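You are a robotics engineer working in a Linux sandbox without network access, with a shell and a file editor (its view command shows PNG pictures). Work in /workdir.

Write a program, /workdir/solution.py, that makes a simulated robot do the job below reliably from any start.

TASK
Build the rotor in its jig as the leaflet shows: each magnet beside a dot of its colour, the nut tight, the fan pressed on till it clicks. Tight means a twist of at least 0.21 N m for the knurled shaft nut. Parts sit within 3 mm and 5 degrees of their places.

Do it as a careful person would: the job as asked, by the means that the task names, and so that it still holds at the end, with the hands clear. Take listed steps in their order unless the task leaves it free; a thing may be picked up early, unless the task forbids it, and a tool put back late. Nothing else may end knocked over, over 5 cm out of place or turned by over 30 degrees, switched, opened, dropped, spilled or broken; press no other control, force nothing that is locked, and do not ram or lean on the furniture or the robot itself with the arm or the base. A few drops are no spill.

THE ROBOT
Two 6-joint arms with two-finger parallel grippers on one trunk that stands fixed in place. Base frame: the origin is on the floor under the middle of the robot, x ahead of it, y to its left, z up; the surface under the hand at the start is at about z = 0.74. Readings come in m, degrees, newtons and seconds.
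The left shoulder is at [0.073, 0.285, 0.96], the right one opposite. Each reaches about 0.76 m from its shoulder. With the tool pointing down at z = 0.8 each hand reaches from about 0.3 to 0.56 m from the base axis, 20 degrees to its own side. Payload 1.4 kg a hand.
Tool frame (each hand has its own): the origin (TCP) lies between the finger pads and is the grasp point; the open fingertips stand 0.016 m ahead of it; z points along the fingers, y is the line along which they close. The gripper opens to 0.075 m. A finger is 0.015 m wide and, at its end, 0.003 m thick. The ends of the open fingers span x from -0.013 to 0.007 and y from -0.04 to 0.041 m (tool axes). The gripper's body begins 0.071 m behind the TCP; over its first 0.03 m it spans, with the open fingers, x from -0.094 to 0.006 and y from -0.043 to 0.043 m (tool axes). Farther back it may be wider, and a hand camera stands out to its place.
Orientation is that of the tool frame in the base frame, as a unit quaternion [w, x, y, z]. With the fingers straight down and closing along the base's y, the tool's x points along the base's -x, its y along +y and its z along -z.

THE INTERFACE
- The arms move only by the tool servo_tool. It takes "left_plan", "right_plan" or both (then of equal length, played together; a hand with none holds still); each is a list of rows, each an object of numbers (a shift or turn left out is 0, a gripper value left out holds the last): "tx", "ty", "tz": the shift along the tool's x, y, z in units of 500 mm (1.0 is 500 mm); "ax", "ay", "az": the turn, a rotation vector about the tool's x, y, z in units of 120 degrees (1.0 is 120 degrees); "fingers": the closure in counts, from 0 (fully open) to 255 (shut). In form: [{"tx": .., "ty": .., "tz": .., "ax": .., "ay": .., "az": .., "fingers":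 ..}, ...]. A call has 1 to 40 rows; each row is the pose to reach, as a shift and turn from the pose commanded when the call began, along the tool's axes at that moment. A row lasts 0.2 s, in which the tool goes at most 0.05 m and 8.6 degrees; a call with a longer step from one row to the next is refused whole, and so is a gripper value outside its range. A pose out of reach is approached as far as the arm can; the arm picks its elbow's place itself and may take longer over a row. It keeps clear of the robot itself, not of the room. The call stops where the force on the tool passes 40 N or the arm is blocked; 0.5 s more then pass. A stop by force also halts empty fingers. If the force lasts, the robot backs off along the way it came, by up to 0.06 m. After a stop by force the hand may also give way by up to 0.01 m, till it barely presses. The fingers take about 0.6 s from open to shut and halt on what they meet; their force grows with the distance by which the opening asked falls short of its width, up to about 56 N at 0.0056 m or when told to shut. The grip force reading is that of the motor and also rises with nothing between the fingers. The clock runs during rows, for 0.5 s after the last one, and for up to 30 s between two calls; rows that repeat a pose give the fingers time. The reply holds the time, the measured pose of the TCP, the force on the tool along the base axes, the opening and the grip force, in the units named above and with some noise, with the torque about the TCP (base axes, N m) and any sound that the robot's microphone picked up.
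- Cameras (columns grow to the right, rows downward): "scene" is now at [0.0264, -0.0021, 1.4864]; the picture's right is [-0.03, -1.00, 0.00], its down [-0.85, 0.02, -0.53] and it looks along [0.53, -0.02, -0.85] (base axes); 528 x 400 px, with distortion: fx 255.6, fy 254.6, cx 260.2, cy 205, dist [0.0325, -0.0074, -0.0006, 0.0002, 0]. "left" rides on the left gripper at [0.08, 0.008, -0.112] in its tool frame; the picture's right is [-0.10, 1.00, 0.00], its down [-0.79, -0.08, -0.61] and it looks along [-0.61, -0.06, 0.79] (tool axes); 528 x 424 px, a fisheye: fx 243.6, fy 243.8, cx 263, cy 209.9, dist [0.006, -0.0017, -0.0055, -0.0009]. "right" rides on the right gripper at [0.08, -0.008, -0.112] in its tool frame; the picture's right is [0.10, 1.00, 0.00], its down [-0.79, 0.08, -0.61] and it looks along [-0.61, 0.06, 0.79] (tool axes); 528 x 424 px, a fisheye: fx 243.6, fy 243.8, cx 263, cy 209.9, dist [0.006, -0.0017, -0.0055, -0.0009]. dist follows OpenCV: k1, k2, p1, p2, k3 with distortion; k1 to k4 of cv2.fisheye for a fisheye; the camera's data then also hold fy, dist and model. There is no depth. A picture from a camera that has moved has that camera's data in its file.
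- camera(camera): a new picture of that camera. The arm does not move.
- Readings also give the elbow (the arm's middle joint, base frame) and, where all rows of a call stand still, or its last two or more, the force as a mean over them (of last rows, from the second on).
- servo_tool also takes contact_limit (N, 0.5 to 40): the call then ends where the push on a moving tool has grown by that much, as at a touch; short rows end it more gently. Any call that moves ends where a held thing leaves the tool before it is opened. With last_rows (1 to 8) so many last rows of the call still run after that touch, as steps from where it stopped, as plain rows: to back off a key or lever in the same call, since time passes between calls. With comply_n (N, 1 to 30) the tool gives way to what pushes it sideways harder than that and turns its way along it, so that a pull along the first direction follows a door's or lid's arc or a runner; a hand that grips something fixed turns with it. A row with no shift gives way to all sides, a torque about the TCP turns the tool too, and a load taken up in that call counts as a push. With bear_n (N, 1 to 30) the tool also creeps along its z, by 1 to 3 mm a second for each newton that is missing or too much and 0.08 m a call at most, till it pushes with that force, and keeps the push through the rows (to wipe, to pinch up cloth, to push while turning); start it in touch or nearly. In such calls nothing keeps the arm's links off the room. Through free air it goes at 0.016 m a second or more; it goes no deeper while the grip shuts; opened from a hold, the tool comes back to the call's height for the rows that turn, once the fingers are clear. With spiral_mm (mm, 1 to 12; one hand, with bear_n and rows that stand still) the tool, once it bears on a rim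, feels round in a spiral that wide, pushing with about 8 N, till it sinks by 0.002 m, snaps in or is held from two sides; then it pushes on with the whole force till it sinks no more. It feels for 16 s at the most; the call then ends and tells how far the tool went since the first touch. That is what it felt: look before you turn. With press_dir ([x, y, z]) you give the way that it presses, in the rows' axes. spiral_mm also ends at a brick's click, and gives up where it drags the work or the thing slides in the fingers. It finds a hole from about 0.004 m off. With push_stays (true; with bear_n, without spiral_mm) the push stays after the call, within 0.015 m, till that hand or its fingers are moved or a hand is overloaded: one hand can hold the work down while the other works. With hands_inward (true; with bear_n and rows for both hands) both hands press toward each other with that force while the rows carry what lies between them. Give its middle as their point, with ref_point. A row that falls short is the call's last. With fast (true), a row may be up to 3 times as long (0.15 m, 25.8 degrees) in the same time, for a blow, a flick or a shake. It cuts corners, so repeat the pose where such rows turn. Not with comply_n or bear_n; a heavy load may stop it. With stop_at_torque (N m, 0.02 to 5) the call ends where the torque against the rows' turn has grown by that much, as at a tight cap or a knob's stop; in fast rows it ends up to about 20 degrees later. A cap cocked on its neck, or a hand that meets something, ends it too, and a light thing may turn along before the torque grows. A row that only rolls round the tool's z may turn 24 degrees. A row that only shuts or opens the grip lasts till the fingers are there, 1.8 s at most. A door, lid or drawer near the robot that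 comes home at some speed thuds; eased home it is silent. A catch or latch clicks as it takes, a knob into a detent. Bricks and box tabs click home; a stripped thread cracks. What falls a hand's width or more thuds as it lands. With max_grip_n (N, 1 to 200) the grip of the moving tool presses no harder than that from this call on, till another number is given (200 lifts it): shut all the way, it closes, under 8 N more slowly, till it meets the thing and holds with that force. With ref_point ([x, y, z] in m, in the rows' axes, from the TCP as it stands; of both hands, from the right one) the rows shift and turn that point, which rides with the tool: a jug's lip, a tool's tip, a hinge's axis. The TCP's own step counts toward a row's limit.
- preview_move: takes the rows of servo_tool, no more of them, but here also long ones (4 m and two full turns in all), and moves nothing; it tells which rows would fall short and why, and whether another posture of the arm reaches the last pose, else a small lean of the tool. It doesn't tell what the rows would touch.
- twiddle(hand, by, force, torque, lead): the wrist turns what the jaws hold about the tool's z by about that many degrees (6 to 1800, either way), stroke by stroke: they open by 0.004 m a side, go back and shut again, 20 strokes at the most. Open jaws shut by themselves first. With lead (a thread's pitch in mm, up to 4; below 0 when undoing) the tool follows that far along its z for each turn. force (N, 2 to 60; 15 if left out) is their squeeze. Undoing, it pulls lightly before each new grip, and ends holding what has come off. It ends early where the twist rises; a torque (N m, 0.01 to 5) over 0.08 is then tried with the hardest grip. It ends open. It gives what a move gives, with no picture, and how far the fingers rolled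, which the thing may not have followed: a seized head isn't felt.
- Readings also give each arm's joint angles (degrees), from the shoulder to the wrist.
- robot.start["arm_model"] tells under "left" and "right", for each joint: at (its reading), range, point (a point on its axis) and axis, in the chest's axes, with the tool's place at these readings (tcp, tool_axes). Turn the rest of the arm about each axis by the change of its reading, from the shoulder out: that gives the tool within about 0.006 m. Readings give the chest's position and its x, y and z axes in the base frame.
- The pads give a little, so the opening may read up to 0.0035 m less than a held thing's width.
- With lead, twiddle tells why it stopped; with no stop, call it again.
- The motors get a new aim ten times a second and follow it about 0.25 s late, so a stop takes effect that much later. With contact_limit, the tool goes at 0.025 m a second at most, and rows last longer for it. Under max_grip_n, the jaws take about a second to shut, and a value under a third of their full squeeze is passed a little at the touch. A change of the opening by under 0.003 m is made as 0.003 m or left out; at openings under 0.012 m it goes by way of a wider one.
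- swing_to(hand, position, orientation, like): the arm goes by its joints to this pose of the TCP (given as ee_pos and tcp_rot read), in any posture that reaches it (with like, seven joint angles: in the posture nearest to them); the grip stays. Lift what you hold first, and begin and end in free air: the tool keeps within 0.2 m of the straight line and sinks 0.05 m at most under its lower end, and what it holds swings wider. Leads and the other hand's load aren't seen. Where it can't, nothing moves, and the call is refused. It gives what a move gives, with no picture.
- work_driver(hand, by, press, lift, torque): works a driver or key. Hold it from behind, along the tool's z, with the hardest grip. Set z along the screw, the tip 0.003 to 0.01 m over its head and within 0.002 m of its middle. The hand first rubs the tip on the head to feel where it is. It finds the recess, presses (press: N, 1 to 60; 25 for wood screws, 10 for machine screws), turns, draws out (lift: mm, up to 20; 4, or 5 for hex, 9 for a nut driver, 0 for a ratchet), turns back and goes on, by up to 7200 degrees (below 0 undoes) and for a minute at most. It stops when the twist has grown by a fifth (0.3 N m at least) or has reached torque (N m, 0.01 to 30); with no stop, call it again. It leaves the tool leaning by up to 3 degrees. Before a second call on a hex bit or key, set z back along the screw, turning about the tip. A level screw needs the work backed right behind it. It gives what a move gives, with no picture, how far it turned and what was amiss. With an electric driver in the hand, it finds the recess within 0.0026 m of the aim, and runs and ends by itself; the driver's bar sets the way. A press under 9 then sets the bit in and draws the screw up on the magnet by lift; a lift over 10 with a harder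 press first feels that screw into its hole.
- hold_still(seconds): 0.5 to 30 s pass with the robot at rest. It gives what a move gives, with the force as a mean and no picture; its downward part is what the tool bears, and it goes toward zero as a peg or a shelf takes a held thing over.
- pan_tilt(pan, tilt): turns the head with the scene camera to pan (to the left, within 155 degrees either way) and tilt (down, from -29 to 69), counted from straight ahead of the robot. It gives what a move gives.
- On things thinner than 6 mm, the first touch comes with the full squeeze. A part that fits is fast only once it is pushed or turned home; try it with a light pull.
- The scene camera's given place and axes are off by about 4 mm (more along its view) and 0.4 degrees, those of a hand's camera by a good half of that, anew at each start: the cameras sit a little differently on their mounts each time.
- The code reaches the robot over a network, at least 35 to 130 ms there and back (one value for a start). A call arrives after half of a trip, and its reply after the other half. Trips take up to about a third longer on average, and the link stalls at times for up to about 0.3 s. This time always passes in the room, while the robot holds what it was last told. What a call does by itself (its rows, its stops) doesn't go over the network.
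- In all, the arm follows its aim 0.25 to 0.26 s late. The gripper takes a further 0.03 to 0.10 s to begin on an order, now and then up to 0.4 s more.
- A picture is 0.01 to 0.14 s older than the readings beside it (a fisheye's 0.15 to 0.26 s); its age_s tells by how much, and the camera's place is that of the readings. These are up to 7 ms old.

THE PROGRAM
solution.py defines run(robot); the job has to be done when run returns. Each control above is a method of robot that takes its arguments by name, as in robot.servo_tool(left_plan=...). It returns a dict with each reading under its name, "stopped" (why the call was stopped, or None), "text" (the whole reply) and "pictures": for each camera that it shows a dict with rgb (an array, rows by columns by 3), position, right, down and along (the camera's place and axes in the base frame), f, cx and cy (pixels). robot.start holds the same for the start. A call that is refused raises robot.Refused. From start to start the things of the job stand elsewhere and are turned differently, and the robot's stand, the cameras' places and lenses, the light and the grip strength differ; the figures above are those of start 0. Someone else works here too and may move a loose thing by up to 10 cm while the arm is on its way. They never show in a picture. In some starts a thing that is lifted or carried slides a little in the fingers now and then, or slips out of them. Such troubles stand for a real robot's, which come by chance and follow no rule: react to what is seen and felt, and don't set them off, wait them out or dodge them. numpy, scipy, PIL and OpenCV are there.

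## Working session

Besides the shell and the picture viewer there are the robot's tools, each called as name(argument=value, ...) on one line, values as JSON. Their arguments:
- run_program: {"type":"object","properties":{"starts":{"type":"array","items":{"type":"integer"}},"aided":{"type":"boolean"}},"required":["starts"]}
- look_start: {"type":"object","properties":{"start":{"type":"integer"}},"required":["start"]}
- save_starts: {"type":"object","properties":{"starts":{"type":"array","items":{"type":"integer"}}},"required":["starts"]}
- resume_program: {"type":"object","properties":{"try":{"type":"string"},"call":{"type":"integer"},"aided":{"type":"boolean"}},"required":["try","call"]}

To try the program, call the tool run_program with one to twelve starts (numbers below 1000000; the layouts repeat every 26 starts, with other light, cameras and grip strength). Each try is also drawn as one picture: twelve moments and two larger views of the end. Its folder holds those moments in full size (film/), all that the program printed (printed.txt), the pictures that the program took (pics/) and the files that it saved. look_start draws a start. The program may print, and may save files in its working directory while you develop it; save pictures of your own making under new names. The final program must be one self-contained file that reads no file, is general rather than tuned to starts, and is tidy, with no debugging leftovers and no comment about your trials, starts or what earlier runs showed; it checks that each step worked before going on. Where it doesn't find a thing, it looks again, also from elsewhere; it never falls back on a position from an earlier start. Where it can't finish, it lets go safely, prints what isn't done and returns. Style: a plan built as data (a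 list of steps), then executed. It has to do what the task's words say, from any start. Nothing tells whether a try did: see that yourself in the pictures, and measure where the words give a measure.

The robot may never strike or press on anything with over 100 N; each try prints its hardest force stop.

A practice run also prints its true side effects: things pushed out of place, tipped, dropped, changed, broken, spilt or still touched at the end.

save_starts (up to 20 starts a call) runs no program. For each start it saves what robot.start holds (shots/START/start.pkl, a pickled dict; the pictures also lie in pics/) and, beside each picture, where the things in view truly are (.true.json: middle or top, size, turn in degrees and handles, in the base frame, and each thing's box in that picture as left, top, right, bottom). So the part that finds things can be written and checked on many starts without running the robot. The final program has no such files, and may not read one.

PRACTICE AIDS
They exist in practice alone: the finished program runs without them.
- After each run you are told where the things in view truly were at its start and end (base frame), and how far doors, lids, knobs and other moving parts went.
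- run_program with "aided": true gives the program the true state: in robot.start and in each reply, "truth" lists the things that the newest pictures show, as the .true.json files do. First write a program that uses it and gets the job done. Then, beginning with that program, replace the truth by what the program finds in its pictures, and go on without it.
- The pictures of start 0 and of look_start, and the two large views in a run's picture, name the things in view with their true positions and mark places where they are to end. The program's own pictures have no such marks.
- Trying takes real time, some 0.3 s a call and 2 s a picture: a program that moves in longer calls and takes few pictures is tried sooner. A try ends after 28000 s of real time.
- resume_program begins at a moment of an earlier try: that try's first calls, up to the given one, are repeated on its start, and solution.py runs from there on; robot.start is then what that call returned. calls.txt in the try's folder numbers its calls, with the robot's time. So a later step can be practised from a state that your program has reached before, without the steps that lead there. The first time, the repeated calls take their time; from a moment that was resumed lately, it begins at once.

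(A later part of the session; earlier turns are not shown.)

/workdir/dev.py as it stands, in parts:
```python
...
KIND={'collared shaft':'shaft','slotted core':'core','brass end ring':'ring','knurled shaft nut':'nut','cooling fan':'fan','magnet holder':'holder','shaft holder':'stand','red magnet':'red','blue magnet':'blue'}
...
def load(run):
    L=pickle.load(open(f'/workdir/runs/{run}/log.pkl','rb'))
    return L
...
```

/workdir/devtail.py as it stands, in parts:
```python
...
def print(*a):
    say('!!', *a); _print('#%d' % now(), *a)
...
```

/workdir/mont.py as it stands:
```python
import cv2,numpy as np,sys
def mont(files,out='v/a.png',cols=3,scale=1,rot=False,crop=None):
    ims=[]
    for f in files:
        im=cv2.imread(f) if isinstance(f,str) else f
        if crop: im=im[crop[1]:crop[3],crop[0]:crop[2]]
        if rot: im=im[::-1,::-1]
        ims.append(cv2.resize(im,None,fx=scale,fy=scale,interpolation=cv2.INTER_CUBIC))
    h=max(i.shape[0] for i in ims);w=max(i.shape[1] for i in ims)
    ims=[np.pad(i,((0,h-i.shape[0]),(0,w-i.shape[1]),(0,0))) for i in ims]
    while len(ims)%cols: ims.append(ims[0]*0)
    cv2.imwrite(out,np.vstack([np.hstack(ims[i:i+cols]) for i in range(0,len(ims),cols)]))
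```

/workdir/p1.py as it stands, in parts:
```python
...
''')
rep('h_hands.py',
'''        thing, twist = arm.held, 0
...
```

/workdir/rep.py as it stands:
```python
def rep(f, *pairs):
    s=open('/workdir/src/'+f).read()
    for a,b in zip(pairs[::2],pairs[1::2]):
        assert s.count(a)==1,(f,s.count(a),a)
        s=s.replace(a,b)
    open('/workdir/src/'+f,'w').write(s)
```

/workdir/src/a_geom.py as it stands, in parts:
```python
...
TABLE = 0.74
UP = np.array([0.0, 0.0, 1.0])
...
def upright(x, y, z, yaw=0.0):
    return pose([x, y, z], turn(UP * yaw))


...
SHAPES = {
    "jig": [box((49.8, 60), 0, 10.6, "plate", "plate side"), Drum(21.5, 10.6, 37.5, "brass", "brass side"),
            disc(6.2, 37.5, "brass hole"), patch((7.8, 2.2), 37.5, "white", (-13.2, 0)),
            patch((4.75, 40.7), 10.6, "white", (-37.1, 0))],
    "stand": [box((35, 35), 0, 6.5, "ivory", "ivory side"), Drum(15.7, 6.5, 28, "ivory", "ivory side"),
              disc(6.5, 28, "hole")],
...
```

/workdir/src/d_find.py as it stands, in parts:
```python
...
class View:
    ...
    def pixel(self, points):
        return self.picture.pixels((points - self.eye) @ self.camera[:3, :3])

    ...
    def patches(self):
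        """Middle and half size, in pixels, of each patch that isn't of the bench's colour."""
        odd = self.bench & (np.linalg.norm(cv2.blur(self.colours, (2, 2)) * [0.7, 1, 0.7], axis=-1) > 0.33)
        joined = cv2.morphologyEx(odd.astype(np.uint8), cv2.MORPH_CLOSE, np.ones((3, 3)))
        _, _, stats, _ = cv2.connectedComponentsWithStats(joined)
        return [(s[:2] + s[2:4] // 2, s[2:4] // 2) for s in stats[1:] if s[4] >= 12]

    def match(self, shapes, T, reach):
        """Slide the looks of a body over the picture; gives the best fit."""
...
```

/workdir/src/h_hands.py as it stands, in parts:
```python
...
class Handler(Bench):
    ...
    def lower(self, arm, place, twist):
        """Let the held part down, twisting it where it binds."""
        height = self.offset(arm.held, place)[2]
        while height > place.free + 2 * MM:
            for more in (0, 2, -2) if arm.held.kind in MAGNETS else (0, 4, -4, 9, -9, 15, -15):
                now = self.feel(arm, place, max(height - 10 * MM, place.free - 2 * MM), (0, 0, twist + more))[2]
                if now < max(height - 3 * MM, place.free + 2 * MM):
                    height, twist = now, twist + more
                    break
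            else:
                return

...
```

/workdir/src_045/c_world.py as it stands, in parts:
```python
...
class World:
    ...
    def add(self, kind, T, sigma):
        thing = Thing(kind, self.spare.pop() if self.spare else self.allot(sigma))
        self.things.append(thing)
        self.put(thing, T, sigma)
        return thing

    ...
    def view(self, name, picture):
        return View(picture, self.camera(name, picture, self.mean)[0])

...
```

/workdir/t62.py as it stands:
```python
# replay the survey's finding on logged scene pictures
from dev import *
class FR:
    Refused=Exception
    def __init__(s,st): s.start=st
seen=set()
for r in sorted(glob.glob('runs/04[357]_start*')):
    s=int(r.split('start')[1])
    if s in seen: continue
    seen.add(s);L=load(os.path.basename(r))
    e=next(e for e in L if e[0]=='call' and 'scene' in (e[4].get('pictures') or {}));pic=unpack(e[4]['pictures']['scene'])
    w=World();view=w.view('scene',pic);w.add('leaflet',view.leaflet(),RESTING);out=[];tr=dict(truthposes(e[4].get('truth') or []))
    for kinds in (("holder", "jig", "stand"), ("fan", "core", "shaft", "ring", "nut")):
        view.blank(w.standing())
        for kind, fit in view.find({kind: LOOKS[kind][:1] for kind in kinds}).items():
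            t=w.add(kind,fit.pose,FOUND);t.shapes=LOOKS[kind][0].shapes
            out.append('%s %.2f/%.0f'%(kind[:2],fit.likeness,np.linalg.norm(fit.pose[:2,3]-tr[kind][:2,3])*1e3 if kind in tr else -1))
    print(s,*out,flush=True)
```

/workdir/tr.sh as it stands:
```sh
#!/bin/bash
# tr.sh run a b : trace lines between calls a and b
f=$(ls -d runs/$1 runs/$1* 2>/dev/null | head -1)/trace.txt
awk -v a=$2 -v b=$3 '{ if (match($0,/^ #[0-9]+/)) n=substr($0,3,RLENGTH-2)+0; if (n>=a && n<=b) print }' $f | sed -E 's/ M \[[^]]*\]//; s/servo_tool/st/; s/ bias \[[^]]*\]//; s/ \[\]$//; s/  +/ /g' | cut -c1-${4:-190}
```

View /workdir/v/a.png

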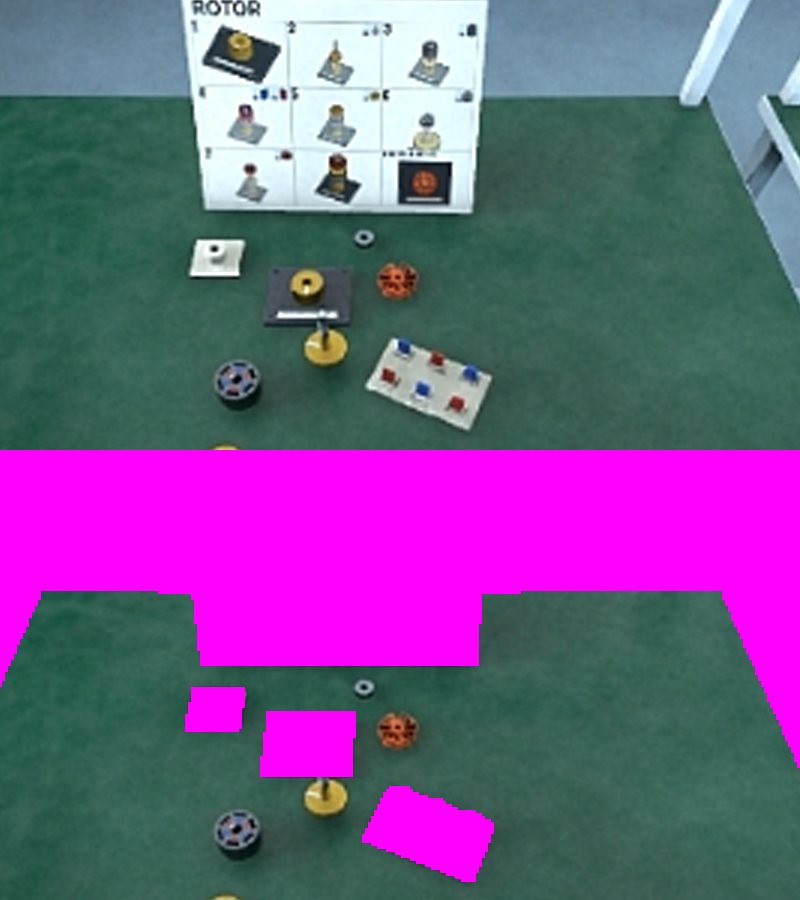

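```bash
cd /workdir; cat >> t62o.py <<'EOF'
u=view.pixel(tr['nut'][:3,3]+UP*.006);print(u);print([(a,b) for a,b in view.patches()])
x,y=u.astype(int);print(np.linalg.norm(cv2.blur(view.colours,(2,2))*[.7,1,.7],axis=-1)[y-5:y+6,x-5:x+6])
print(view.match(SHAPES['nut'],upright(*tr['nut'][:2,3],TABLE),(6,6)).likeness)
EOF
python3 t62o.py | tail -15
```

```text
{'shaft': array([0.48, 0.07]), 'core': array([0.43, 0.18]), 'ring': array([0.33, 0.19]), 'red': array([ 0.47, -0.08]), 'blue': array([ 0.45, -0.12]), 'nut': array([0.69, 0.02]), 'fan': array([ 0.61, -0.03])}
[255.14 179.45]
[(array([153, 149], dtype=int32), array([5, 1], dtype=int32)), (array([151, 161], dtype=int32), array([9, 7], dtype=int32)), (array([156, 173], dtype=int32), array([7, 3], dtype=int32)), (array([140, 175], dtype=int32), array([3, 2], dtype=int32)), (array([255, 181], dtype=int32), array([2, 3], dtype=int32)), (array([155, 183], dtype=int32), array([2, 2], dtype=int32)), (array([133, 193], dtype=int32), array([4, 5], dtype=int32)), (array([266, 194], dtype=int32), array([7, 6], dtype=int32)), (array([125, 212], dtype=int32), array([ 6, 13], dtype=int32)), (array([242, 217], dtype=int32), array([7, 7], dtype=int32)), (array([213, 230], dtype=int32), array([7, 8], dtype=int32)), (array([128, 229], dtype=int32), array([4, 4], dtype=int32)), (array([208, 256], dtype=int32), array([8, 8], dtype=int32))]
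[[0.22 0.24 0.23 0.21 0.19 0.16 0.16 0.2  0.21 0.19 0.17]
 [0.23 0.22 0.18 0.17 0.17 0.16 0.15 0.16 0.17 0.16 0.13]
 [0.22 0.2  0.17 0.11 0.05 0.06 0.08 0.11 0.13 0.12 0.1 ]
 [0.18 0.17 0.08 0.13 0.25 0.25 0.22 0.09 0.1  0.12 0.09]
 [0.14 0.09 0.15 0.35 0.28 0.27 0.39 0.35 0.05 0.15 0.12]
 [0.08 0.05 0.31 0.39 0.2  0.24 0.32 0.43 0.1  0.17 0.15]
 [0.05 0.04 0.24 0.4  0.25 0.21 0.35 0.33 0.08 0.17 0.16]
 [0.06 0.08 0.16 0.1  0.33 0.36 0.17 0.17 0.19 0.16 0.18]
 [0.08 0.07 0.25 0.33 0.25 0.19 0.3  0.37 0.2  0.14 0.19]
 [0.12 0.11 0.09 0.2  0.34 0.29 0.22 0.15 0.1  0.15 0.19]
 [0.14 0.15 0.15 0.12 0.1  0.08 0.08 0.1  0.12 0.16 0.17]]
0.4818928837776184
```

```bash
cd /workdir; cat > e1.py <<'EOF'
from rep import rep
rep('g_bench.py','''("fan", "core", "shaft", "ring", "nut")):''','''("fan", "core", "shaft", "ring"), ("nut",)):''')
EOF
python3 e1.py; sed -i 's/("fan", "core", "shaft", "ring", "nut")/("fan", "core", "shaft", "ring"), ("nut",)/' t62.py; python3 t62.py | awk '{printf "%s:%s ", $1, $NF}'; echo; ./build.sh; cp -r src src_048
```

```text
1:0.82/7 16:0.71/8 17:0.75/4 20:0.80/3 21:0.63/4 22:0.63/15 23:0.68/3 24:0.64/8 25:0.66/4 26:0.77/2 35:0.61/5 7:0.56/13 0:0.83/12 10:0.65/12 13:0.69/11 18:0.46/6 19:0.72/14 2:0.76/6 3:0.72/6 4:0.60/10 6:0.72/2 9:0.80/12 
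1984 solution.py
```

run_program(starts=[52,54,55,56,57,58,60,62,63,64,66,67], aided=true)

```text
start 52: the program ran to its end; ended at 1068 s after 697 calls; force stops 0; side effects: none; picture: runs/048_start52/film.png
truly, at the start (base frame, m): collared shaft middle [0.423, 0.203, 0.797], turned -64.0 degrees; slotted core middle [0.344, 0.042, 0.756], turned -101.0 degrees; brass end ring middle [0.614, -0.154, 0.747], turned -115.0 degrees; red magnet middle [0.402, -0.17, 0.761], turned -71.0 degrees; blue magnet middle [0.417, -0.215, 0.761], turned -71.0 degrees; red magnet middle [0.432, -0.259, 0.761], turned -71.0 degrees; blue magnet middle [0.447, -0.155, 0.761], turned -71.0 degrees; red magnet middle [0.462, -0.199, 0.761], turned -71.0 degrees; blue magnet middle [0.477, -0.244, 0.761], turned -71.0 degrees; knurled shaft nut middle [0.589, -0.225, 0.746], turned 67.0 degrees; cooling fan middle [0.665, -0.308, 0.747], turned -167.0 degrees; magnet holder middle [0.439, -0.207, 0.747], turned -71.0 degrees; shaft holder middle [0.605, 0.04, 0.754], turned -90.0 degrees
truly, at the end (base frame, m): collared shaft middle [0.535, -0.1, 0.814], turned -88.0 degrees; slotted core middle [0.535, -0.1, 0.811], turned -89.0 degrees; brass end ring middle [0.535, -0.1, 0.833], turned -129.0 degrees; red magnet middle [0.544, -0.082, 0.811], turned -29.0 degrees; blue magnet middle [0.524, -0.083, 0.811], turned 31.0 degrees; red magnet middle [0.545, -0.118, 0.811], turned 31.0 degrees; blue magnet middle [0.555, -0.1, 0.811], turned -89.0 degrees; red magnet middle [0.515, -0.1, 0.811], turned -89.0 degrees; blue magnet middle [0.525, -0.118, 0.811], turned -29.0 degrees; knurled shaft nut middle [0.535, -0.1, 0.846], turned 89.0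 degrees; cooling fan middle [0.535, -0.1, 0.862], turned -124.0 degrees; magnet holder middle [0.441, -0.207, 0.747], turned -72.0 degrees
#697 done, twist 0.37 t 1068.2

start 54: the program ran to its end; ended at 1148 s after 758 calls; force stops 0; side effects: none; picture: runs/048_start54/film.png
truly, at the start (base frame, m): collared shaft middle [0.395, 0.127, 0.797], turned -50.0 degrees; slotted core middle [0.647, 0.039, 0.756], turned -154.0 degrees; brass end ring middle [0.43, 0.221, 0.747], turned 126.0 degrees; red magnet middle [0.407, 0.003, 0.761], turned -55.0 degrees; blue magnet middle [0.434, -0.035, 0.761], turned -55.0 degrees; red magnet middle [0.461, -0.074, 0.761], turned -55.0 degrees; blue magnet middle [0.446, 0.031, 0.761], turned -55.0 degrees; red magnet middle [0.473, -0.008, 0.761], turned -55.0 degrees; blue magnet middle [0.5, -0.046, 0.761], turned -55.0 degrees; knurled shaft nut middle [0.619, -0.086, 0.746], turned 108.0 degrees; cooling fan middle [0.673, -0.16, 0.747], turned -2.0 degrees; magnet holder middle [0.454, -0.022, 0.747], turned -55.0 degrees; shaft holder middle [0.605, 0.24, 0.754], turned -90.0 degrees
truly, at the end (base frame, m): collared shaft middle [0.535, 0.1, 0.814], turned -88.0 degrees; slotted core middle [0.535, 0.1, 0.811], turned -89.0 degrees; brass end ring middle [0.535, 0.1, 0.833], turned 67.0 degrees; knurled shaft nut middle [0.535, 0.1, 0.846], turned 115.0 degrees; cooling fan middle [0.535, 0.1, 0.862], turned 25.0 degrees
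#758 done, twist 0.41 t 1148.4

start 55: the program ran to its end; ended at 1129 s after 721 calls; force stops 0; side effects: none; picture: runs/048_start55/film.png
truly, at the start (base frame, m): collared shaft middle [0.44, 0.122, 0.797], turned 103.0 degrees; slotted core middle [0.43, 0.009, 0.756], turned 153.0 degrees; brass end ring middle [0.457, 0.223, 0.747], turned -119.0 degrees; red magnet middle [0.422, -0.076, 0.761], turned -86.0 degrees; blue magnet middle [0.426, -0.123, 0.761], turned -86.0 degrees; red magnet middle [0.43, -0.17, 0.761], turned -86.0 degrees; blue magnet middle [0.47, -0.073, 0.761], turned -86.0 degrees; red magnet middle [0.474, -0.119, 0.761], turned -86.0 degrees; blue magnet middle [0.477, -0.166, 0.761], turned -86.0 degrees; knurled shaft nut middle [0.6, -0.118, 0.746], turned 76.0 degrees; cooling fan middle [0.711, -0.23, 0.747], turned -125.0 degrees; magnet holder middle [0.45, -0.121, 0.747], turned -86.0 degrees; shaft holder middle [0.605, 0.19, 0.754], turned -90.0 degrees
truly, at the end (base frame, m): collared shaft middle [0.535, 0.05, 0.814], turned -88.0 degrees; slotted core middle [0.535, 0.05, 0.811], turned -88.0 degrees; brass end ring middle [0.535, 0.05, 0.833], turned -89.0 degrees; knurled shaft nut middle [0.535, 0.05, 0.846], turned 50.0 degrees; cooling fan middle [0.535, 0.05, 0.862], turned -97.0 degrees
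#721 done, twist 0.48 t 1128.8

start 56: the program ran to its end; ended at 1264 s after 777 calls; force stops 0; side effects: none; picture: runs/048_start56/film.png
truly, at the start (base frame, m): collared shaft middle [0.659, 0.132, 0.797], turned 21.0 degrees; slotted core middle [0.387, 0.076, 0.756], turned 97.0 degrees; brass end ring middle [0.489, 0.452, 0.747], turned 142.0 degrees; red magnet middle [0.471, -0.055, 0.761], turned -90.0 degrees; blue magnet middle [0.471, -0.102, 0.761], turned -90.0 degrees; red magnet middle [0.472, -0.149, 0.761], turned -90.0 degrees; blue magnet middle [0.519, -0.055, 0.761], turned -90.0 degrees; red magnet middle [0.519, -0.102, 0.761], turned -90.0 degrees; blue magnet middle [0.52, -0.149, 0.761], turned -90.0 degrees; knurled shaft nut middle [0.685, 0.014, 0.746], turned 22.0 degrees; cooling fan middle [0.655, -0.088, 0.747], turned -38.0 degrees; magnet holder middle [0.495, -0.102, 0.747], turned -90.0 degrees; shaft holder middle [0.605, 0.24, 0.754], turned -90.0 degrees
truly, at the end (base frame, m): collared shaft middle [0.535, 0.1, 0.814], turned -88.0 degrees; slotted core middle [0.535, 0.1, 0.811], turned -90.0 degrees; brass end ring middle [0.535, 0.1, 0.833], turned 127.0 degrees; knurled shaft nut middle [0.535, 0.1, 0.846], turned 9.0 degrees; cooling fan middle [0.535, 0.1, 0.862], turned -55.0 degrees
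#777 done, twist 0.37 t 1263.7

start 57: the program ran to its end; ended at 1072 s after 703 calls; force stops 0; side effects: none; picture: runs/048_start57/film.png
truly, at the start (base frame, m): collared shaft middle [0.642, -0.242, 0.797], turned -162.0 degrees; slotted core middle [0.447, -0.16, 0.756], turned 141.0 degrees; brass end ring middle [0.482, 0.043, 0.747], turned -167.0 degrees; red magnet middle [0.483, -0.277, 0.761], turned -95.0 degrees; blue magnet middle [0.479, -0.324, 0.761], turned -95.0 degrees; red magnet middle [0.475, -0.371, 0.761], turned -95.0 degrees; blue magnet middle [0.531, -0.281, 0.761], turned -95.0 degrees; red magnet middle [0.527, -0.328, 0.761], turned -95.0 degrees; blue magnet middle [0.523, -0.375, 0.761], turned -95.0 degrees; knurled shaft nut middle [0.662, -0.109, 0.746], turned -147.0 degrees; cooling fan middle [0.685, -0.36, 0.747], turned 24.0 degrees; magnet holder middle [0.503, -0.326, 0.747], turned -95.0 degrees; shaft holder middle [0.605, 0.04, 0.754], turned -90.0 degrees
truly, at the end (base frame, m): collared shaft middle [0.535, -0.1, 0.814], turned -88.0 degrees; slotted core middle [0.535, -0.1, 0.811], turned -89.0 degrees; brass end ring middle [0.535, -0.1, 0.833], turned -150.0 degrees; knurled shaft nut middle [0.535, -0.1, 0.846], turned 176.0 degrees; cooling fan middle [0.535, -0.1, 0.862], turned 69.0 degrees; magnet holder middle [0.504, -0.326, 0.747], turned -94.0 degrees
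#703 done, twist 0.38 t 1071.6

start 58: the program ran to its end; ended at 1306 s after 834 calls; force stops 0; side effects: none; picture: runs/048_start58/film.png
truly, at the start (base frame, m): collared shaft middle [0.436, 0.118, 0.797], turned -36.0 degrees; slotted core middle [0.615, 0.381, 0.756], turned 30.0 degrees; brass end ring middle [0.465, 0.276, 0.747], turned 83.0 degrees; red magnet middle [0.414, -0.009, 0.761], turned -58.0 degrees; blue magnet middle [0.438, -0.049, 0.761], turned -58.0 degrees; red magnet middle [0.463, -0.089, 0.761], turned -58.0 degrees; red magnet middle [0.479, -0.024, 0.761], turned -58.0 degrees; blue magnet middle [0.504, -0.064, 0.761], turned -58.0 degrees; knurled shaft nut middle [0.625, -0.064, 0.746], turned -44.0 degrees; cooling fan middle [0.647, -0.15, 0.747], turned 35.0 degrees; magnet holder middle [0.459, -0.036, 0.747], turned -58.0 degrees
truly, at the end (base frame, m): collared shaft middle [0.585, 0.05, 0.814], turned -90.0 degrees; slotted core middle [0.585, 0.05, 0.811], turned -90.0 degrees; brass end ring middle [0.585, 0.05, 0.833], turned 52.0 degrees; knurled shaft nut middle [0.585, 0.05, 0.846], turned -67.0 degrees; cooling fan middle [0.585, 0.05, 0.862], turned 51.0 degrees
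#371 lay the end ring on: the ring slipped out of the fingers
#395 lay the end ring on: the ring slipped out of the fingers
#834 done, twist 0.29 t 1306.0

start 60: the program ran to its end; ended at 1096 s after 741 calls; force stops 0; side effects: none; picture: runs/048_start60/film.png
truly, at the start (base frame, m): collared shaft middle [0.605, -0.061, 0.797], turned 102.0 degrees; slotted core middle [0.458, 0.056, 0.756], turned 60.0 degrees; brass end ring middle [0.346, -0.009, 0.747], turned -119.0 degrees; red magnet middle [0.302, -0.135, 0.761], turned -58.0 degrees; blue magnet middle [0.327, -0.175, 0.761], turned -58.0 degrees; red magnet middle [0.352, -0.215, 0.761], turned -58.0 degrees; blue magnet middle [0.343, -0.11, 0.761], turned -58.0 degrees; red magnet middle [0.368, -0.15, 0.761], turned -58.0 degrees; blue magnet middle [0.392, -0.19, 0.761], turned -58.0 degrees; knurled shaft nut middle [0.569, -0.174, 0.746], turned -63.0 degrees; cooling fan middle [0.57, -0.265, 0.747], turned -171.0 degrees; magnet holder middle [0.347, -0.163, 0.747], turned -58.0 degrees; shaft holder middle [0.555, 0.04, 0.754], turned -90.0 degrees
truly, at the end (base frame, m): collared shaft middle [0.485, -0.1, 0.814], turned -89.0 degrees; slotted core middle [0.485, -0.1, 0.811], turned -87.0 degrees; brass end ring middle [0.485, -0.101, 0.833], turned 168.0 degrees; red magnet middle [0.494, -0.082, 0.811], turned -27.0 degrees; red magnet middle [0.465, -0.101, 0.811], turned -87.0 degrees; blue magnet middle [0.476, -0.119, 0.811], turned -28.0 degrees; cooling fan middle [0.485, -0.1, 0.862], turned 175.0 degrees; magnet holder middle [0.349, -0.162, 0.747], turned -59.0 degrees
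#226 put a magnet into slot 3: the red slipped out of the fingers
#741 done, twist 0.39 t 1096.1

start 62: the program ran to its end; ended at 1174 s after 764 calls; force stops 0; side effects: none; picture: runs/048_start62/film.png
truly, at the start (base frame, m): collared shaft middle [0.45, 0.163, 0.797], turned 122.0 degrees; slotted core middle [0.568, 0.435, 0.756], turned -13.0 degrees; brass end ring middle [0.421, 0.278, 0.747], turned 170.0 degrees; red magnet middle [0.432, -0.022, 0.761], turned -60.0 degrees; blue magnet middle [0.456, -0.063, 0.761], turned -60.0 degrees; red magnet middle [0.479, -0.104, 0.761], turned -60.0 degrees; blue magnet middle [0.473, 0.002, 0.761], turned -60.0 degrees; red magnet middle [0.497, -0.039, 0.761], turned -60.0 degrees; blue magnet middle [0.521, -0.079, 0.761], turned -60.0 degrees; knurled shaft nut middle [0.602, 0.024, 0.746], turned -42.0 degrees; cooling fan middle [0.649, -0.064, 0.747], turned 180.0 degrees; magnet holder middle [0.476, -0.051, 0.747], turned -60.0 degrees; shaft holder middle [0.655, 0.29, 0.754], turned -90.0 degrees
truly, at the end (base frame, m): collared shaft middle [0.585, 0.15, 0.814], turned -90.0 degrees; slotted core middle [0.585, 0.15, 0.811], turned -93.0 degrees; brass end ring middle [0.585, 0.15, 0.833], turned 164.0 degrees; knurled shaft nut middle [0.585, 0.15, 0.846], turned -47.0 degrees; cooling fan middle [0.585, 0.15, 0.862], turned -133.0 degrees
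#764 done, twist 0.35 t 1174.2

start 63: the program ran to its end; ended at 1175 s after 778 calls; force stops 0; side effects: none; picture: runs/048_start63/film.png
truly, at the start (base frame, m): collared shaft middle [0.333, 0.143, 0.797], turned -141.0 degrees; slotted core middle [0.598, 0.102, 0.756], turned -64.0 degrees; brass end ring middle [0.539, 0.395, 0.747], turned -18.0 degrees; red magnet middle [0.396, -0.065, 0.761], turned -73.0 degrees; blue magnet middle [0.41, -0.11, 0.761], turned -73.0 degrees; red magnet middle [0.423, -0.155, 0.761], turned -73.0 degrees; blue magnet middle [0.442, -0.051, 0.761], turned -73.0 degrees; red magnet middle [0.456, -0.096, 0.761], turned -73.0 degrees; blue magnet middle [0.469, -0.141, 0.761], turned -73.0 degrees; knurled shaft nut middle [0.573, 0.034, 0.746], turned -93.0 degrees; cooling fan middle [0.601, -0.099, 0.747], turned 5.0 degrees; shaft holder middle [0.555, 0.24, 0.754], turned -90.0 degrees; magnet holder middle [0.433, -0.103, 0.747], turned -73.0 degrees
truly, at the end (base frame, m): collared shaft middle [0.485, 0.1, 0.814], turned -89.0 degrees; slotted core middle [0.485, 0.1, 0.811], turned -89.0 degrees; brass end ring middle [0.485, 0.1, 0.833], turned -17.0 degrees; knurled shaft nut middle [0.485, 0.1, 0.846], turned -102.0 degrees; cooling fan middle [0.485, 0.1, 0.862], turned 5.0 degrees
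#778 done, twist 0.38 t 1175.3

start 64: the program ran to its end; ended at 1186 s after 765 calls; force stops 0; side effects: none; picture: runs/048_start64/film.png
truly, at the start (base frame, m): collared shaft middle [0.458, 0.229, 0.797], turned 162.0 degrees; slotted core middle [0.484, 0.396, 0.756], turned 159.0 degrees; brass end ring middle [0.409, 0.107, 0.747], turned -157.0 degrees; red magnet middle [0.518, -0.035, 0.761], turned -126.0 degrees; blue magnet middle [0.491, -0.073, 0.761], turned -126.0 degrees; red magnet middle [0.463, -0.111, 0.761], turned -126.0 degrees; blue magnet middle [0.557, -0.063, 0.761], turned -126.0 degrees; red magnet middle [0.53, -0.101, 0.761], turned -126.0 degrees; blue magnet middle [0.502, -0.14, 0.761], turned -126.0 degrees; knurled shaft nut middle [0.633, -0.065, 0.746], turned 47.0 degrees; cooling fan middle [0.656, -0.177, 0.747], turned 172.0 degrees; magnet holder middle [0.51, -0.087, 0.747], turned -126.0 degrees; shaft holder middle [0.605, 0.24, 0.754], turned -90.0 degrees
truly, at the end (base frame, m): collared shaft middle [0.535, 0.1, 0.814], turned -87.0 degrees; slotted core middle [0.535, 0.1, 0.811], turned -88.0 degrees; brass end ring middle [0.535, 0.1, 0.833], turned 160.0 degrees; knurled shaft nut middle [0.535, 0.1, 0.846], turned 26.0 degrees; cooling fan middle [0.535, 0.1, 0.862], turned -174.0 degrees
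#765 done, twist 0.33 t 1185.7

start 66: the program ran to its end; ended at 1396 s after 903 calls; force stops 0; side effects: none; picture: runs/048_start66/film.png
truly, at the start (base frame, m): collared shaft middle [0.442, 0.261, 0.797], turned 165.0 degrees; slotted core middle [0.387, 0.159, 0.756], turned 140.0 degrees; brass end ring middle [0.486, 0.178, 0.747], turned 172.0 degrees; red magnet middle [0.361, -0.086, 0.761], turned -87.0 degrees; blue magnet middle [0.364, -0.133, 0.761], turned -87.0 degrees; red magnet middle [0.366, -0.18, 0.761], turned -87.0 degrees; blue magnet middle [0.409, -0.084, 0.761], turned -87.0 degrees; red magnet middle [0.412, -0.131, 0.761], turned -87.0 degrees; blue magnet middle [0.414, -0.178, 0.761], turned -87.0 degrees; knurled shaft nut middle [0.598, -0.115, 0.746], turned -171.0 degrees; cooling fan middle [0.529, -0.232, 0.747], turned 121.0 degrees; magnet holder middle [0.388, -0.132, 0.747], turned -87.0 degrees; shaft holder middle [0.605, 0.19, 0.754], turned -90.0 degrees
truly, at the end (base frame, m): collared shaft middle [0.535, 0.05, 0.814], turned -90.0 degrees; slotted core middle [0.535, 0.05, 0.811], turned -95.0 degrees; brass end ring middle [0.535, 0.05, 0.833], turned 136.0 degrees; knurled shaft nut middle [0.535, 0.05, 0.846], turned -125.0 degrees; cooling fan middle [0.535, 0.05, 0.862], turned 114.0 degrees; magnet holder middle [0.385, -0.132, 0.747], turned -90.0 degrees
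#516 set the nut on: the nut slipped out of the fingers
#903 done, twist 0.36 t 1396.2

start 67: the program ran to its end; ended at 1130 s after 743 calls; force stops 0; side effects: none; picture: runs/048_start67/film.png
truly, at the start (base frame, m): collared shaft middle [0.503, 0.24, 0.797], turned -69.0 degrees; slotted core middle [0.453, 0.15, 0.756], turned -13.0 degrees; brass end ring middle [0.408, 0.235, 0.747], turned -22.0 degrees; red magnet middle [0.387, -0.062, 0.761], turned -84.0 degrees; blue magnet middle [0.392, -0.108, 0.761], turned -84.0 degrees; red magnet middle [0.397, -0.155, 0.761], turned -84.0 degrees; blue magnet middle [0.435, -0.057, 0.761], turned -84.0 degrees; red magnet middle [0.44, -0.103, 0.761], turned -84.0 degrees; blue magnet middle [0.445, -0.15, 0.761], turned -84.0 degrees; knurled shaft nut middle [0.632, -0.142, 0.746], turned -175.0 degrees; cooling fan middle [0.631, -0.317, 0.747], turned -48.0 degrees; magnet holder middle [0.416, -0.106, 0.747], turned -84.0 degrees; shaft holder middle [0.605, 0.14, 0.754], turned -90.0 degrees
truly, at the end (base frame, m): collared shaft middle [0.535, 0.0, 0.814], turned -87.0 degrees; slotted core middle [0.535, 0.0, 0.811], turned -88.0 degrees; brass end ring middle [0.535, 0.0, 0.833], turned -95.0 degrees; knurled shaft nut middle [0.535, 0.0, 0.846], turned -165.0 degrees; cooling fan middle [0.535, 0.0, 0.862], turned -22.0 degrees
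#743 done, twist 0.46 t 1129.7
```

```bash
cd /workdir; cat t56.py; cat > t64.py <<'EOF'
from dev import *
for r in sorted(glob.glob('runs/%s*'%sys.argv[1])):
    L=load(os.path.basename(r));cur={};out=[]
    for e in L:
        if e[0]=='call':
            for t in e[4].get('truth') or []:
                if t['name'] in KIND: cur[KIND[t['name']]]=(t['yaw']+90+180)%360-180
        if e[0]=='mark' and str(e[2]).startswith('step') and int(e[2][4:])>1:
            out.append('%s:%d/%d'%(e[2][4:],cur['shaft'],cur['core'])+('/n%d'%cur['nut'] if int(e[2][4:])>11 else ''))
    print(r[9:],*out)
EOF
python3 t64.py 048
```

```text
# t56 run: last calls of tightening
from dev import *
for run in sys.argv[1:]:
    L=load(findrun(run)); m=[e[1] for e in L if e[0]=='mark' and e[2]=='step12'][0]
    print(run)
    for e in L:
        if e[0]=='call' and m-17<=e[1]<=m-3 and e[2]=='servo_tool':
            h='left' if 'left_plan' in e[3] else 'right'; r=e[4]; T=readpose(r,h)
            y=lambda n:[(t['yaw']+90,t['tilt']) for t in r.get('truth') or [] if n in t['name']]
            print('  ',e[1],'head %.1f'%(np.arctan2(T[1,2],T[0,2])/DEG),'w %.1f'%(r[h+'_width']*1e3),'M',r[h+'_torque'],'F',r[h+'_force'],'nut',y('nut'),'shaft',y('collared'),'core',y('core'))
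start52 2:1/-11 3:0/0 4:-1/-1 5:-1/-1 6:-1/-1 7:-1/-1 8:-1/-1 9:-1/-1 10:-1/-1 11:-1/-1 12:1/1/n179 13:1/1/n179 14:2/1/n179
start54 2:-1/-64 3:0/-1 4:0/-1 5:0/-1 6:1/0 7:1/0 8:1/0 9:-2/-2 10:-2/-2 11:-1/-2 12:2/1/n-155 13:2/1/n-155 14:2/1/n-155
start55 2:0/-117 3:0/0 4:0/0 5:-1/-1 6:-1/-1 7:-1/-1 8:-1/-1 9:-1/-1 10:-1/-1 11:-1/0 12:2/2/n140 13:2/2/n140 14:2/2/n140
start56 2:0/-173 3:0/-2 4:0/-1 5:0/-1 6:0/-1 7:0/-2 8:0/-2 9:0/-2 10:0/-2 11:0/-2 12:2/0/n99 13:2/0/n99 14:2/0/n99
start57 2:1/-129 3:0/0 4:1/0 5:0/-1 6:0/-1 7:0/-1 8:0/-1 9:0/-1 10:0/-1 11:0/-1 12:2/1/n-94 13:2/1/n-94 14:2/1/n-94
start58 2:0/120 3:0/1 4:0/1 5:0/1 6:0/1 7:-1/0 8:0/0 9:0/1 10:0/1 11:0/1 12:3/3/n26 13:0/1/n23 14:0/0/n23
start60 2:1/150 3:0/2 4:-1/1 5:-1/1 6:-1/1 7:0/2 8:0/2 9:0/2 10:0/2 11:0/2 12:1/3/n21 13:1/3/n21 14:1/3/n21
start62 2:1/77 3:2/5 4:1/4 5:1/3 6:1/3 7:1/4 8:0/3 9:0/2 10:0/2 11:0/2 12:1/-2/n45 13:0/-3/n43 14:0/-3/n43
start63 2:0/26 3:0/1 4:0/0 5:0/0 6:1/1 7:1/1 8:1/1 9:1/1 10:1/1 11:1/1 12:1/1/n-12 13:1/1/n-12 14:1/1/n-12
start64 2:0/-111 3:0/-1 4:0/-1 5:0/-1 6:0/-1 7:0/-1 8:0/-1 9:0/-1 10:0/-1 11:0/-1 12:3/2/n116 13:3/2/n116 14:3/2/n116
start66 2:0/-130 3:0/0 4:-3/-3 5:-2/-3 6:-2/-3 7:-2/-7 8:-2/-7 9:-2/-7 10:-2/-7 11:-2/-7 12:1/-4/n-34 13:0/-5/n-35 14:0/-5/n-35
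start67 2:0/77 3:1/1 4:1/1 5:-1/-1 6:-1/-1 7:-1/-2 8:-1/-1 9:-1/-1 10:-1/-1 11:-1/-1 12:3/2/n-75 13:3/2/n-75 14:3/2/n-75
```

```bash
cd /workdir; cat > t65.py <<'EOF'
from dev import *
import collections
for r in sorted(glob.glob('runs/04[0-38]_*')):
    try: L=load(os.path.basename(r))
    except Exception: continue
    C=collections.Counter();last=None;ch=[]
    for e in L:
        if e[0]=='call':
            d={KIND[t['name']]:t for t in e[4].get('truth') or [] if t['name'] in KIND}
            if 'shaft' in d and 'core' in d and abs(d['core']['centre'][2]-.811)<.002 and abs(d['shaft']['centre'][2]-.814)<.002 and np.linalg.norm(np.subtract(d['core']['centre'],d['shaft']['centre'])[:2])<.003:
                x=(d['core']['yaw']-d['shaft']['yaw']+180)%360-180;C[x]+=1
                if last is None or abs(x-last)>=2: ch.append((e[1],x));last=x
    if C: print(r[5:],dict(sorted(C.items())),ch)
EOF
python3 t65.py | cut -c1-260
```

```text
040_start5 {0.0: 515, 1.0: 96} [(444, 0.0)]
041_start2 {-2.0: 136} [(653, -2.0)]
042_start2 {-2.0: 141} [(653, -2.0)]
043_start1 {-2.0: 1, -1.0: 517, 0.0: 95} [(109, 0.0), (583, -2.0)]
043_start17 {-1.0: 40, 0.0: 575} [(106, 0.0)]
043_start20 {-1.0: 316, 0.0: 286} [(143, 0.0)]
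043_start21 {-2.0: 18, -1.0: 553} [(108, -1.0)]
043_start23 {-1.0: 1, 0.0: 594, 1.0: 20, 2.0: 6, 3.0: 46, 4.0: 2} [(456, 3.0), (510, 0.0)]
043_start24 {-1.0: 177, 0.0: 573} [(113, 0.0)]
043_start25 {2.0: 372, 3.0: 16} [(191, 2.0)]
043_start26 {-2.0: 5, -1.0: 562, 0.0: 36} [(137, -1.0)]
043_start35 {-2.0: 283, -1.0: 325} [(112, -2.0)]
043_start7 {0.0: 207, 1.0: 473} [(108, 0.0)]
048_start52 {-1.0: 32, 0.0: 559} [(107, 0.0)]
048_start54 {-1.0: 543, 0.0: 112} [(104, -1.0)]
048_start55 {-1.0: 2, 0.0: 518, 1.0: 71} [(131, 0.0)]
048_start56 {-2.0: 379, -1.0: 280} [(119, -2.0)]
048_start57 {-1.0: 500, 0.0: 85} [(119, 0.0)]
048_start58 {0.0: 107, 1.0: 607} [(121, 1.0)]
048_start60 {1.0: 10, 2.0: 585} [(147, 2.0)]
048_start62 {-4.0: 63, -3.0: 199, 2.0: 189, 3.0: 184} [(130, 3.0), (503, -3.0)]
048_start63 {-1.0: 6, 0.0: 612, 1.0: 41} [(120, 1.0), (540, -1.0)]
048_start64 {-2.0: 44, -1.0: 615} [(107, -1.0)]
048_start66 {-6.0: 7, -5.0: 489, -4.0: 24, -3.0: 4, -2.0: 2, -1.0: 95, 0.0: 178} [(105, 0.0), (378, -2.0), (384, -5.0)]
048_start67 {-1.0: 227, 0.0: 404} [(113, 0.0)]
```

```bash
cd /workdir; grep -n "==== step [5-8]" runs/048_start66/trace.txt; ./tr.sh 048_start66 300 392 170 | grep -vE "look|settle" | head -60; cat t51.py
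```

```text
167:==== step 5 put a magnet into slot 3 call 228 t 339.1 real 03:11:18
197:==== step 6 put a magnet into slot 4 call 270 t 406.9 real 03:12:37
275:==== step 7 put a magnet into slot 5 call 391 t 573.2 real 03:16:57
304:==== step 8 put a magnet into slot 6 call 432 t 638.7 real 03:18:26
 feel 83.0 [0.24 0. 0. ] -> [-1.4 -0.8 86.1] F [-0.8, 0.7, 3.5] TRUE (555 48 87) tilt 3 yaw -3
 feel 83.0 [0.24 0. 0. ] -> [-1.9 1.8 86.2] F [0.9, 0.8, 4.7] TRUE (554 50 87) tilt 4 yaw -3
 feel 83.0 [1.44 0. 0. ] -> [ 1.6 -0.3 84.4] F [4.0, -0.4, 0.1] TRUE (557 49 85) tilt 5 yaw -3
 feel 78.0 (np.float64(0.24393374103055743), 0, 0) -> [ 1.8 -0.4 83.3] F [-4.0, 2.3, -1.3] TRUE (558 48 84) tilt 5 yaw -3
 feel 83.0 [-1.06 0. 0. ] -> [-1.1 0.2 86.4] F [1.9, -1.5, 7.1] TRUE (555 49 86) tilt 5 yaw -3
 feel 78.0 (np.float64(0.24393374103055743), 0, 0) -> [-0.1 -0.1 86.5] F [0.6, -0.4, 12.2] TRUE (557 48 86) tilt 6 yaw -3
 feel 83.0 [0.24 0.9 0. ] -> [-0.9 2.3 86.7] F [1.9, -1.3, 4.6] TRUE (556 51 87) tilt 5 yaw -3
 feel 83.0 [ 0.24 -0.9 0. ] -> [-1. -0.3 86.8] F [3.7, -0.4, 6.1] TRUE (556 48 86) tilt 5 yaw -3
 feel 78.0 (np.float64(0.24393374103055743), 0, 0) -> [ 0.2 -0.4 80.5] F [-4.5, 3.0, 0.1] TRUE (557 48 80) tilt 6 yaw -3
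 feel 70.5 (0, 0, np.float64(0.0)) -> [ 0.6 -0.4 77.7] F [1.0, -0.7, 6.7] TRUE (558 48 77) tilt 5 yaw -3
 feel 70.5 (0, 0, np.float64(2.0)) -> [ 0.3 0.1 77.6] F [-4.8, 1.6, 4.2] TRUE (558 48 77) tilt 6 yaw -2
 feel 70.5 (0, 0, np.float64(-2.0)) -> [ 0.1 -0.7 77.5] F [-6.4, 2.7, 6.7] TRUE (558 47 76) tilt 6 yaw -5
 feel 70.0 (0, 0, np.float64(-2.0)) -> [-0.2 -0.6 77.2] F [0.3, -1.2, 10.9] TRUE (558 47 76) tilt 6 yaw -5
 feel 70.0 (0, 0, np.float64(0.0)) -> [-0.3 -0.3 76.9] F [0.4, -1.0, 10.7] TRUE (558 47 76) tilt 6 yaw -4
 feel 70.0 (0, 0, np.float64(-4.0)) -> [-0.5 -1. 76.5] F [-6.2, 1.8, 7.1] TRUE (558 46 76) tilt 5 yaw -7
 #387 st l 200 F [0.1, -0.5, -1.7] w 21.8 g 0.0
 #389 st l 200 F [3.7, -1.9, -0.2] w 74.9 g 0.2
stands out 3 0.0
==== step 7 put a magnet into slot 5 call 391 t 573.2 real 03:16:57
import pickle,sys
run,name,a,b=sys.argv[1],sys.argv[2],int(sys.argv[3]),int(sys.argv[4])
for e in pickle.load(open(f'/workdir/runs/{run}/log.pkl','rb')):
    if e[0]=='call' and e[2]=='servo_tool' and a<=e[1]<=b:
        h='left' if 'left_plan' in e[3] else 'right'
        t=[t for t in e[4].get('truth') or [] if name in t['name']]
        if t: print(e[1],t[0]['tilt'],t[0]['centre'],e[4][h+'_width'],e[4][h+'_force'])
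```

```bash
cd /workdir; cat > t66.py <<'EOF'
# end of tightening, compact
from dev import *
for r in sorted(glob.glob('runs/%s*'%sys.argv[1])):
    L=load(os.path.basename(r));m=[e[1] for e in L if e[0]=='mark' and e[2]=='step12'][0];out=[]
    for e in L:
        if e[0]=='call' and m-int(sys.argv[2])<=e[1]<=m-4 and e[2]=='servo_tool':
            h='left' if 'left_plan' in e[3] else 'right';x=e[4]
            y=lambda n:[t['yaw']+90 for t in x.get('truth') or [] if n in t['name']]
            if x[h+'_width']<.03 and y('nut') and y('collared'): out.append('%.2f:%d,%d'%(x[h+'_torque'][2],(y('nut')[0]-y('collared')[0])%360,(y('collared')[0]+180)%360-180))
            elif out and out[-1]!='|': out.append('|')
    print(r[9:],*out)
EOF
python3 t66.py 048 42
```

```text
start52 0.06:98,-8 0.08:81,-8 0.09:63,-8 0.06:46,-8 0.05:29,-8 | -0.01:29,-8 0.03:12,-8 0.05:355,-8 0.06:337,-8 0.09:320,-8 0.07:303,-8 0.06:286,-8 | -0.02:286,-8 0.10:269,-8 0.07:252,-8 0.05:234,-8 0.07:217,-8 0.05:200,-8 0.24:185,-10 | 0.09:186,-10 0.39:177,-13 | 0.01:177,-8 -0.08:177,9 0.06:177,2 |
start54 0.06:108,-7 -0.01:90,-7 0.08:73,-7 0.02:57,-8 | 0.01:56,-7 0.05:39,-7 0.08:22,-7 0.08:5,-7 0.07:347,-7 0.09:330,-7 0.06:313,-7 | 0.01:313,-7 0.08:296,-7 0.06:279,-7 0.06:262,-7 0.10:244,-7 0.10:227,-7 0.24:214,-10 | 0.06:213,-9 0.42:203,-13 | -0.02:204,-9 -0.11:203,9 0.06:203,2 |
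start55 0.08:25,-7 0.05:9,-8 0.07:352,-8 | 0.01:352,-8 0.07:334,-7 0.05:316,-7 0.08:299,-7 0.09:282,-7 0.06:265,-7 0.04:247,-7 | -0.02:247,-7 0.04:231,-7 0.12:213,-7 0.06:197,-8 0.05:180,-8 0.05:162,-8 0.23:148,-10 | 0.07:149,-10 0.51:138,-14 | 0.10:138,-13 -0.13:139,9 0.07:139,2 |
start56 -0.01:209,-7 0.06:192,-7 0.07:176,-8 0.06:159,-8 0.01:142,-8 0.07:124,-8 0.17:108,-9 | 0.02:109,-9 0.36:99,-11 0.35:98,-15 0.31:98,-18 | 0.02:97,-8 0.34:98,-12 0.35:98,-15 0.35:97,-18 | 0.00:98,-9 0.34:97,-12 0.40:98,-15 | 0.04:97,-14 -0.11:98,9 0.10:97,2 |
start57 0.08:158,-8 0.10:140,-8 0.05:123,-8 | -0.02:123,-8 0.04:105,-7 0.09:89,-8 0.09:72,-8 0.04:55,-8 0.03:37,-8 0.03:20,-8 | -0.02:20,-8 0.08:4,-8 0.04:346,-8 0.10:329,-8 0.04:312,-8 0.09:294,-8 0.17:278,-9 | 0.03:277,-8 0.30:267,-12 0.40:263,-15 | 0.02:263,-14 -0.13:264,9 0.06:264,2 |
start58 0.00:146,-7 0.06:129,-7 0.09:112,-7 0.11:95,-7 0.02:78,-7 0.03:61,-7 0.06:43,-7 | 0.06:44,-7 0.24:31,-10 0.27:25,-12 0.28:23,-13 | -0.01:23,-8 0.35:23,-13 0.29:23,-13 0.18:24,-15 | -0.02:23,-9 0.34:23,-13 0.29:23,-13 | 0.00:23,-9 -0.16:23,10 0.04:23,3 |
start60 0.08:288,-8 0.06:271,-8 0.06:253,-8 0.07:236,-8 | 0.00:236,-8 0.07:219,-8 0.07:202,-8 0.05:185,-8 0.06:168,-8 0.04:150,-8 0.04:133,-8 | 0.00:133,-8 0.08:116,-8 0.07:99,-8 0.08:82,-8 0.04:65,-8 0.07:47,-8 0.16:31,-9 | 0.00:32,-9 0.33:23,-11 0.38:20,-14 | 0.04:20,-9 -0.10:20,8 0.07:20,1 |
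start62 0.03:256,-7 0.03:239,-7 0.09:221,-7 0.06:204,-7 0.07:188,-8 0.07:171,-8 0.05:154,-8 | -0.01:154,-8 0.05:137,-8 0.06:119,-7 0.07:102,-7 0.03:85,-8 0.05:68,-8 0.18:53,-10 | 0.01:52,-9 0.40:43,-12 | 0.00:43,-9 -0.07:43,9 0.07:43,2 |
start63 0.04:259,-7 0.07:242,-7 0.08:224,-7 0.06:207,-7 | -0.05:207,-7 0.04:190,-7 0.06:173,-7 0.08:156,-7 0.10:139,-7 0.07:122,-7 0.05:104,-7 | 0.01:105,-7 0.08:87,-7 0.07:70,-7 0.06:53,-7 0.08:36,-7 0.07:19,-7 0.12:2,-7 | -0.03:2,-7 0.36:351,-11 0.39:347,-13 | 0.05:347,-8 -0.08:347,9 0.05:347,1 |
start64 0.06:53,-7 0.08:36,-7 0.07:19,-7 0.06:2,-7 0.06:345,-7 0.06:328,-7 | -0.02:328,-7 0.06:311,-7 0.04:294,-7 0.05:277,-7 0.08:259,-7 0.06:242,-7 0.04:224,-6 | -0.01:224,-6 0.04:207,-6 0.07:189,-6 0.08:173,-7 0.05:156,-7 0.08:139,-7 0.18:124,-9 | 0.01:125,-9 0.36:113,-12 | 0.04:113,-9 -0.20:113,10 0.06:113,3 |
start66 0.05:211,-7 0.06:194,-7 0.05:177,-7 | -0.05:177,-7 0.05:160,-7 0.08:143,-7 0.06:125,-7 0.07:108,-7 0.09:91,-7 0.09:74,-7 | -0.02:74,-7 0.10:57,-7 0.07:40,-7 0.03:22,-7 0.08:5,-7 0.07:348,-7 0.21:335,-10 | 0.02:334,-9 0.39:325,-13 | 0.07:325,-9 -0.14:325,8 0.05:325,1 |
start67 -0.01:143,-7 0.04:126,-7 0.09:109,-7 0.07:92,-7 0.09:75,-7 0.05:58,-7 0.07:40,-7 | -0.01:39,-6 0.09:23,-6 0.07:7,-7 0.08:349,-7 0.06:332,-7 0.03:315,-7 0.07:298,-7 | -0.02:298,-7 0.34:288,-11 0.45:282,-13 | 0.04:282,-8 -0.19:282,10 0.07:282,3 |
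```

```bash
cd /workdir; cat > e1.py <<'EOF'
from rep import rep
rep('h_hands.py','''        """Let the held part down, twisting it where it binds."""''','''        """Let the held part down, twisting it where it binds; a twisted magnet would only turn the core."""''',
'for more in (0, 2, -2) if arm.held.kind','for more in (0, 0) if arm.held.kind')
EOF
python3 e1.py; cat src/*.py > /tmp/final.py; awk 'length>120 {print FILENAME":"FNR": "length}' src/*.py | wc -l; awk 'length>120 {print FILENAME":"FNR": "length}' src/*.py | sort -t' ' -k2 -n -r | head -40; python3 - <<'EOF'
import ast,re,collections
src=open('/tmp/final.py').read();t=ast.parse(src)
names=collections.Counter(re.findall(r'[A-Za-z_]\w*',src))
defs=set()
for n in ast.walk(t):
    if isinstance(n,(ast.FunctionDef,ast.ClassDef)): defs.add(n.name)
    if isinstance(n,ast.Name) and isinstance(n.ctx,ast.Store): defs.add(n.id)
    if isinstance(n,ast.Attribute) and isinstance(n.ctx,ast.Store): defs.add(n.attr)
    if isinstance(n,ast.arg): defs.add(n.arg)
    if isinstance(n,ast.alias): defs.add((n.asname or n.name).split('.')[0])
print([d for d in defs if names[d]<2])
EOF
python3 -m pyflakes /tmp/final.py 2>&1 | head
```

```text
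24
src/d_find.py:23: 132
src/d_find.py:22: 130
src/h_hands.py:244: 128
src/i_job.py:152: 127
src/g_bench.py:148: 127
src/e_arm.py:144: 127
src/i_job.py:62: 126
src/h_hands.py:220: 126
src/a_geom.py:314: 126
src/a_geom.py:309: 125
src/d_find.py:136: 124
src/d_find.py:135: 124
src/a_geom.py:319: 124
src/i_job.py:112: 123
src/h_hands.py:255: 123
src/h_hands.py:248: 123
src/h_hands.py:213: 123
src/g_bench.py:208: 123
src/h_hands.py:73: 122
src/f_plan.py:32: 122
src/e_arm.py:79: 122
src/b_vision.py:104: 122
src/f_plan.py:31: 121
src/b_vision.py:142: 121
['run']
python3.13: No module named pyflakes
```

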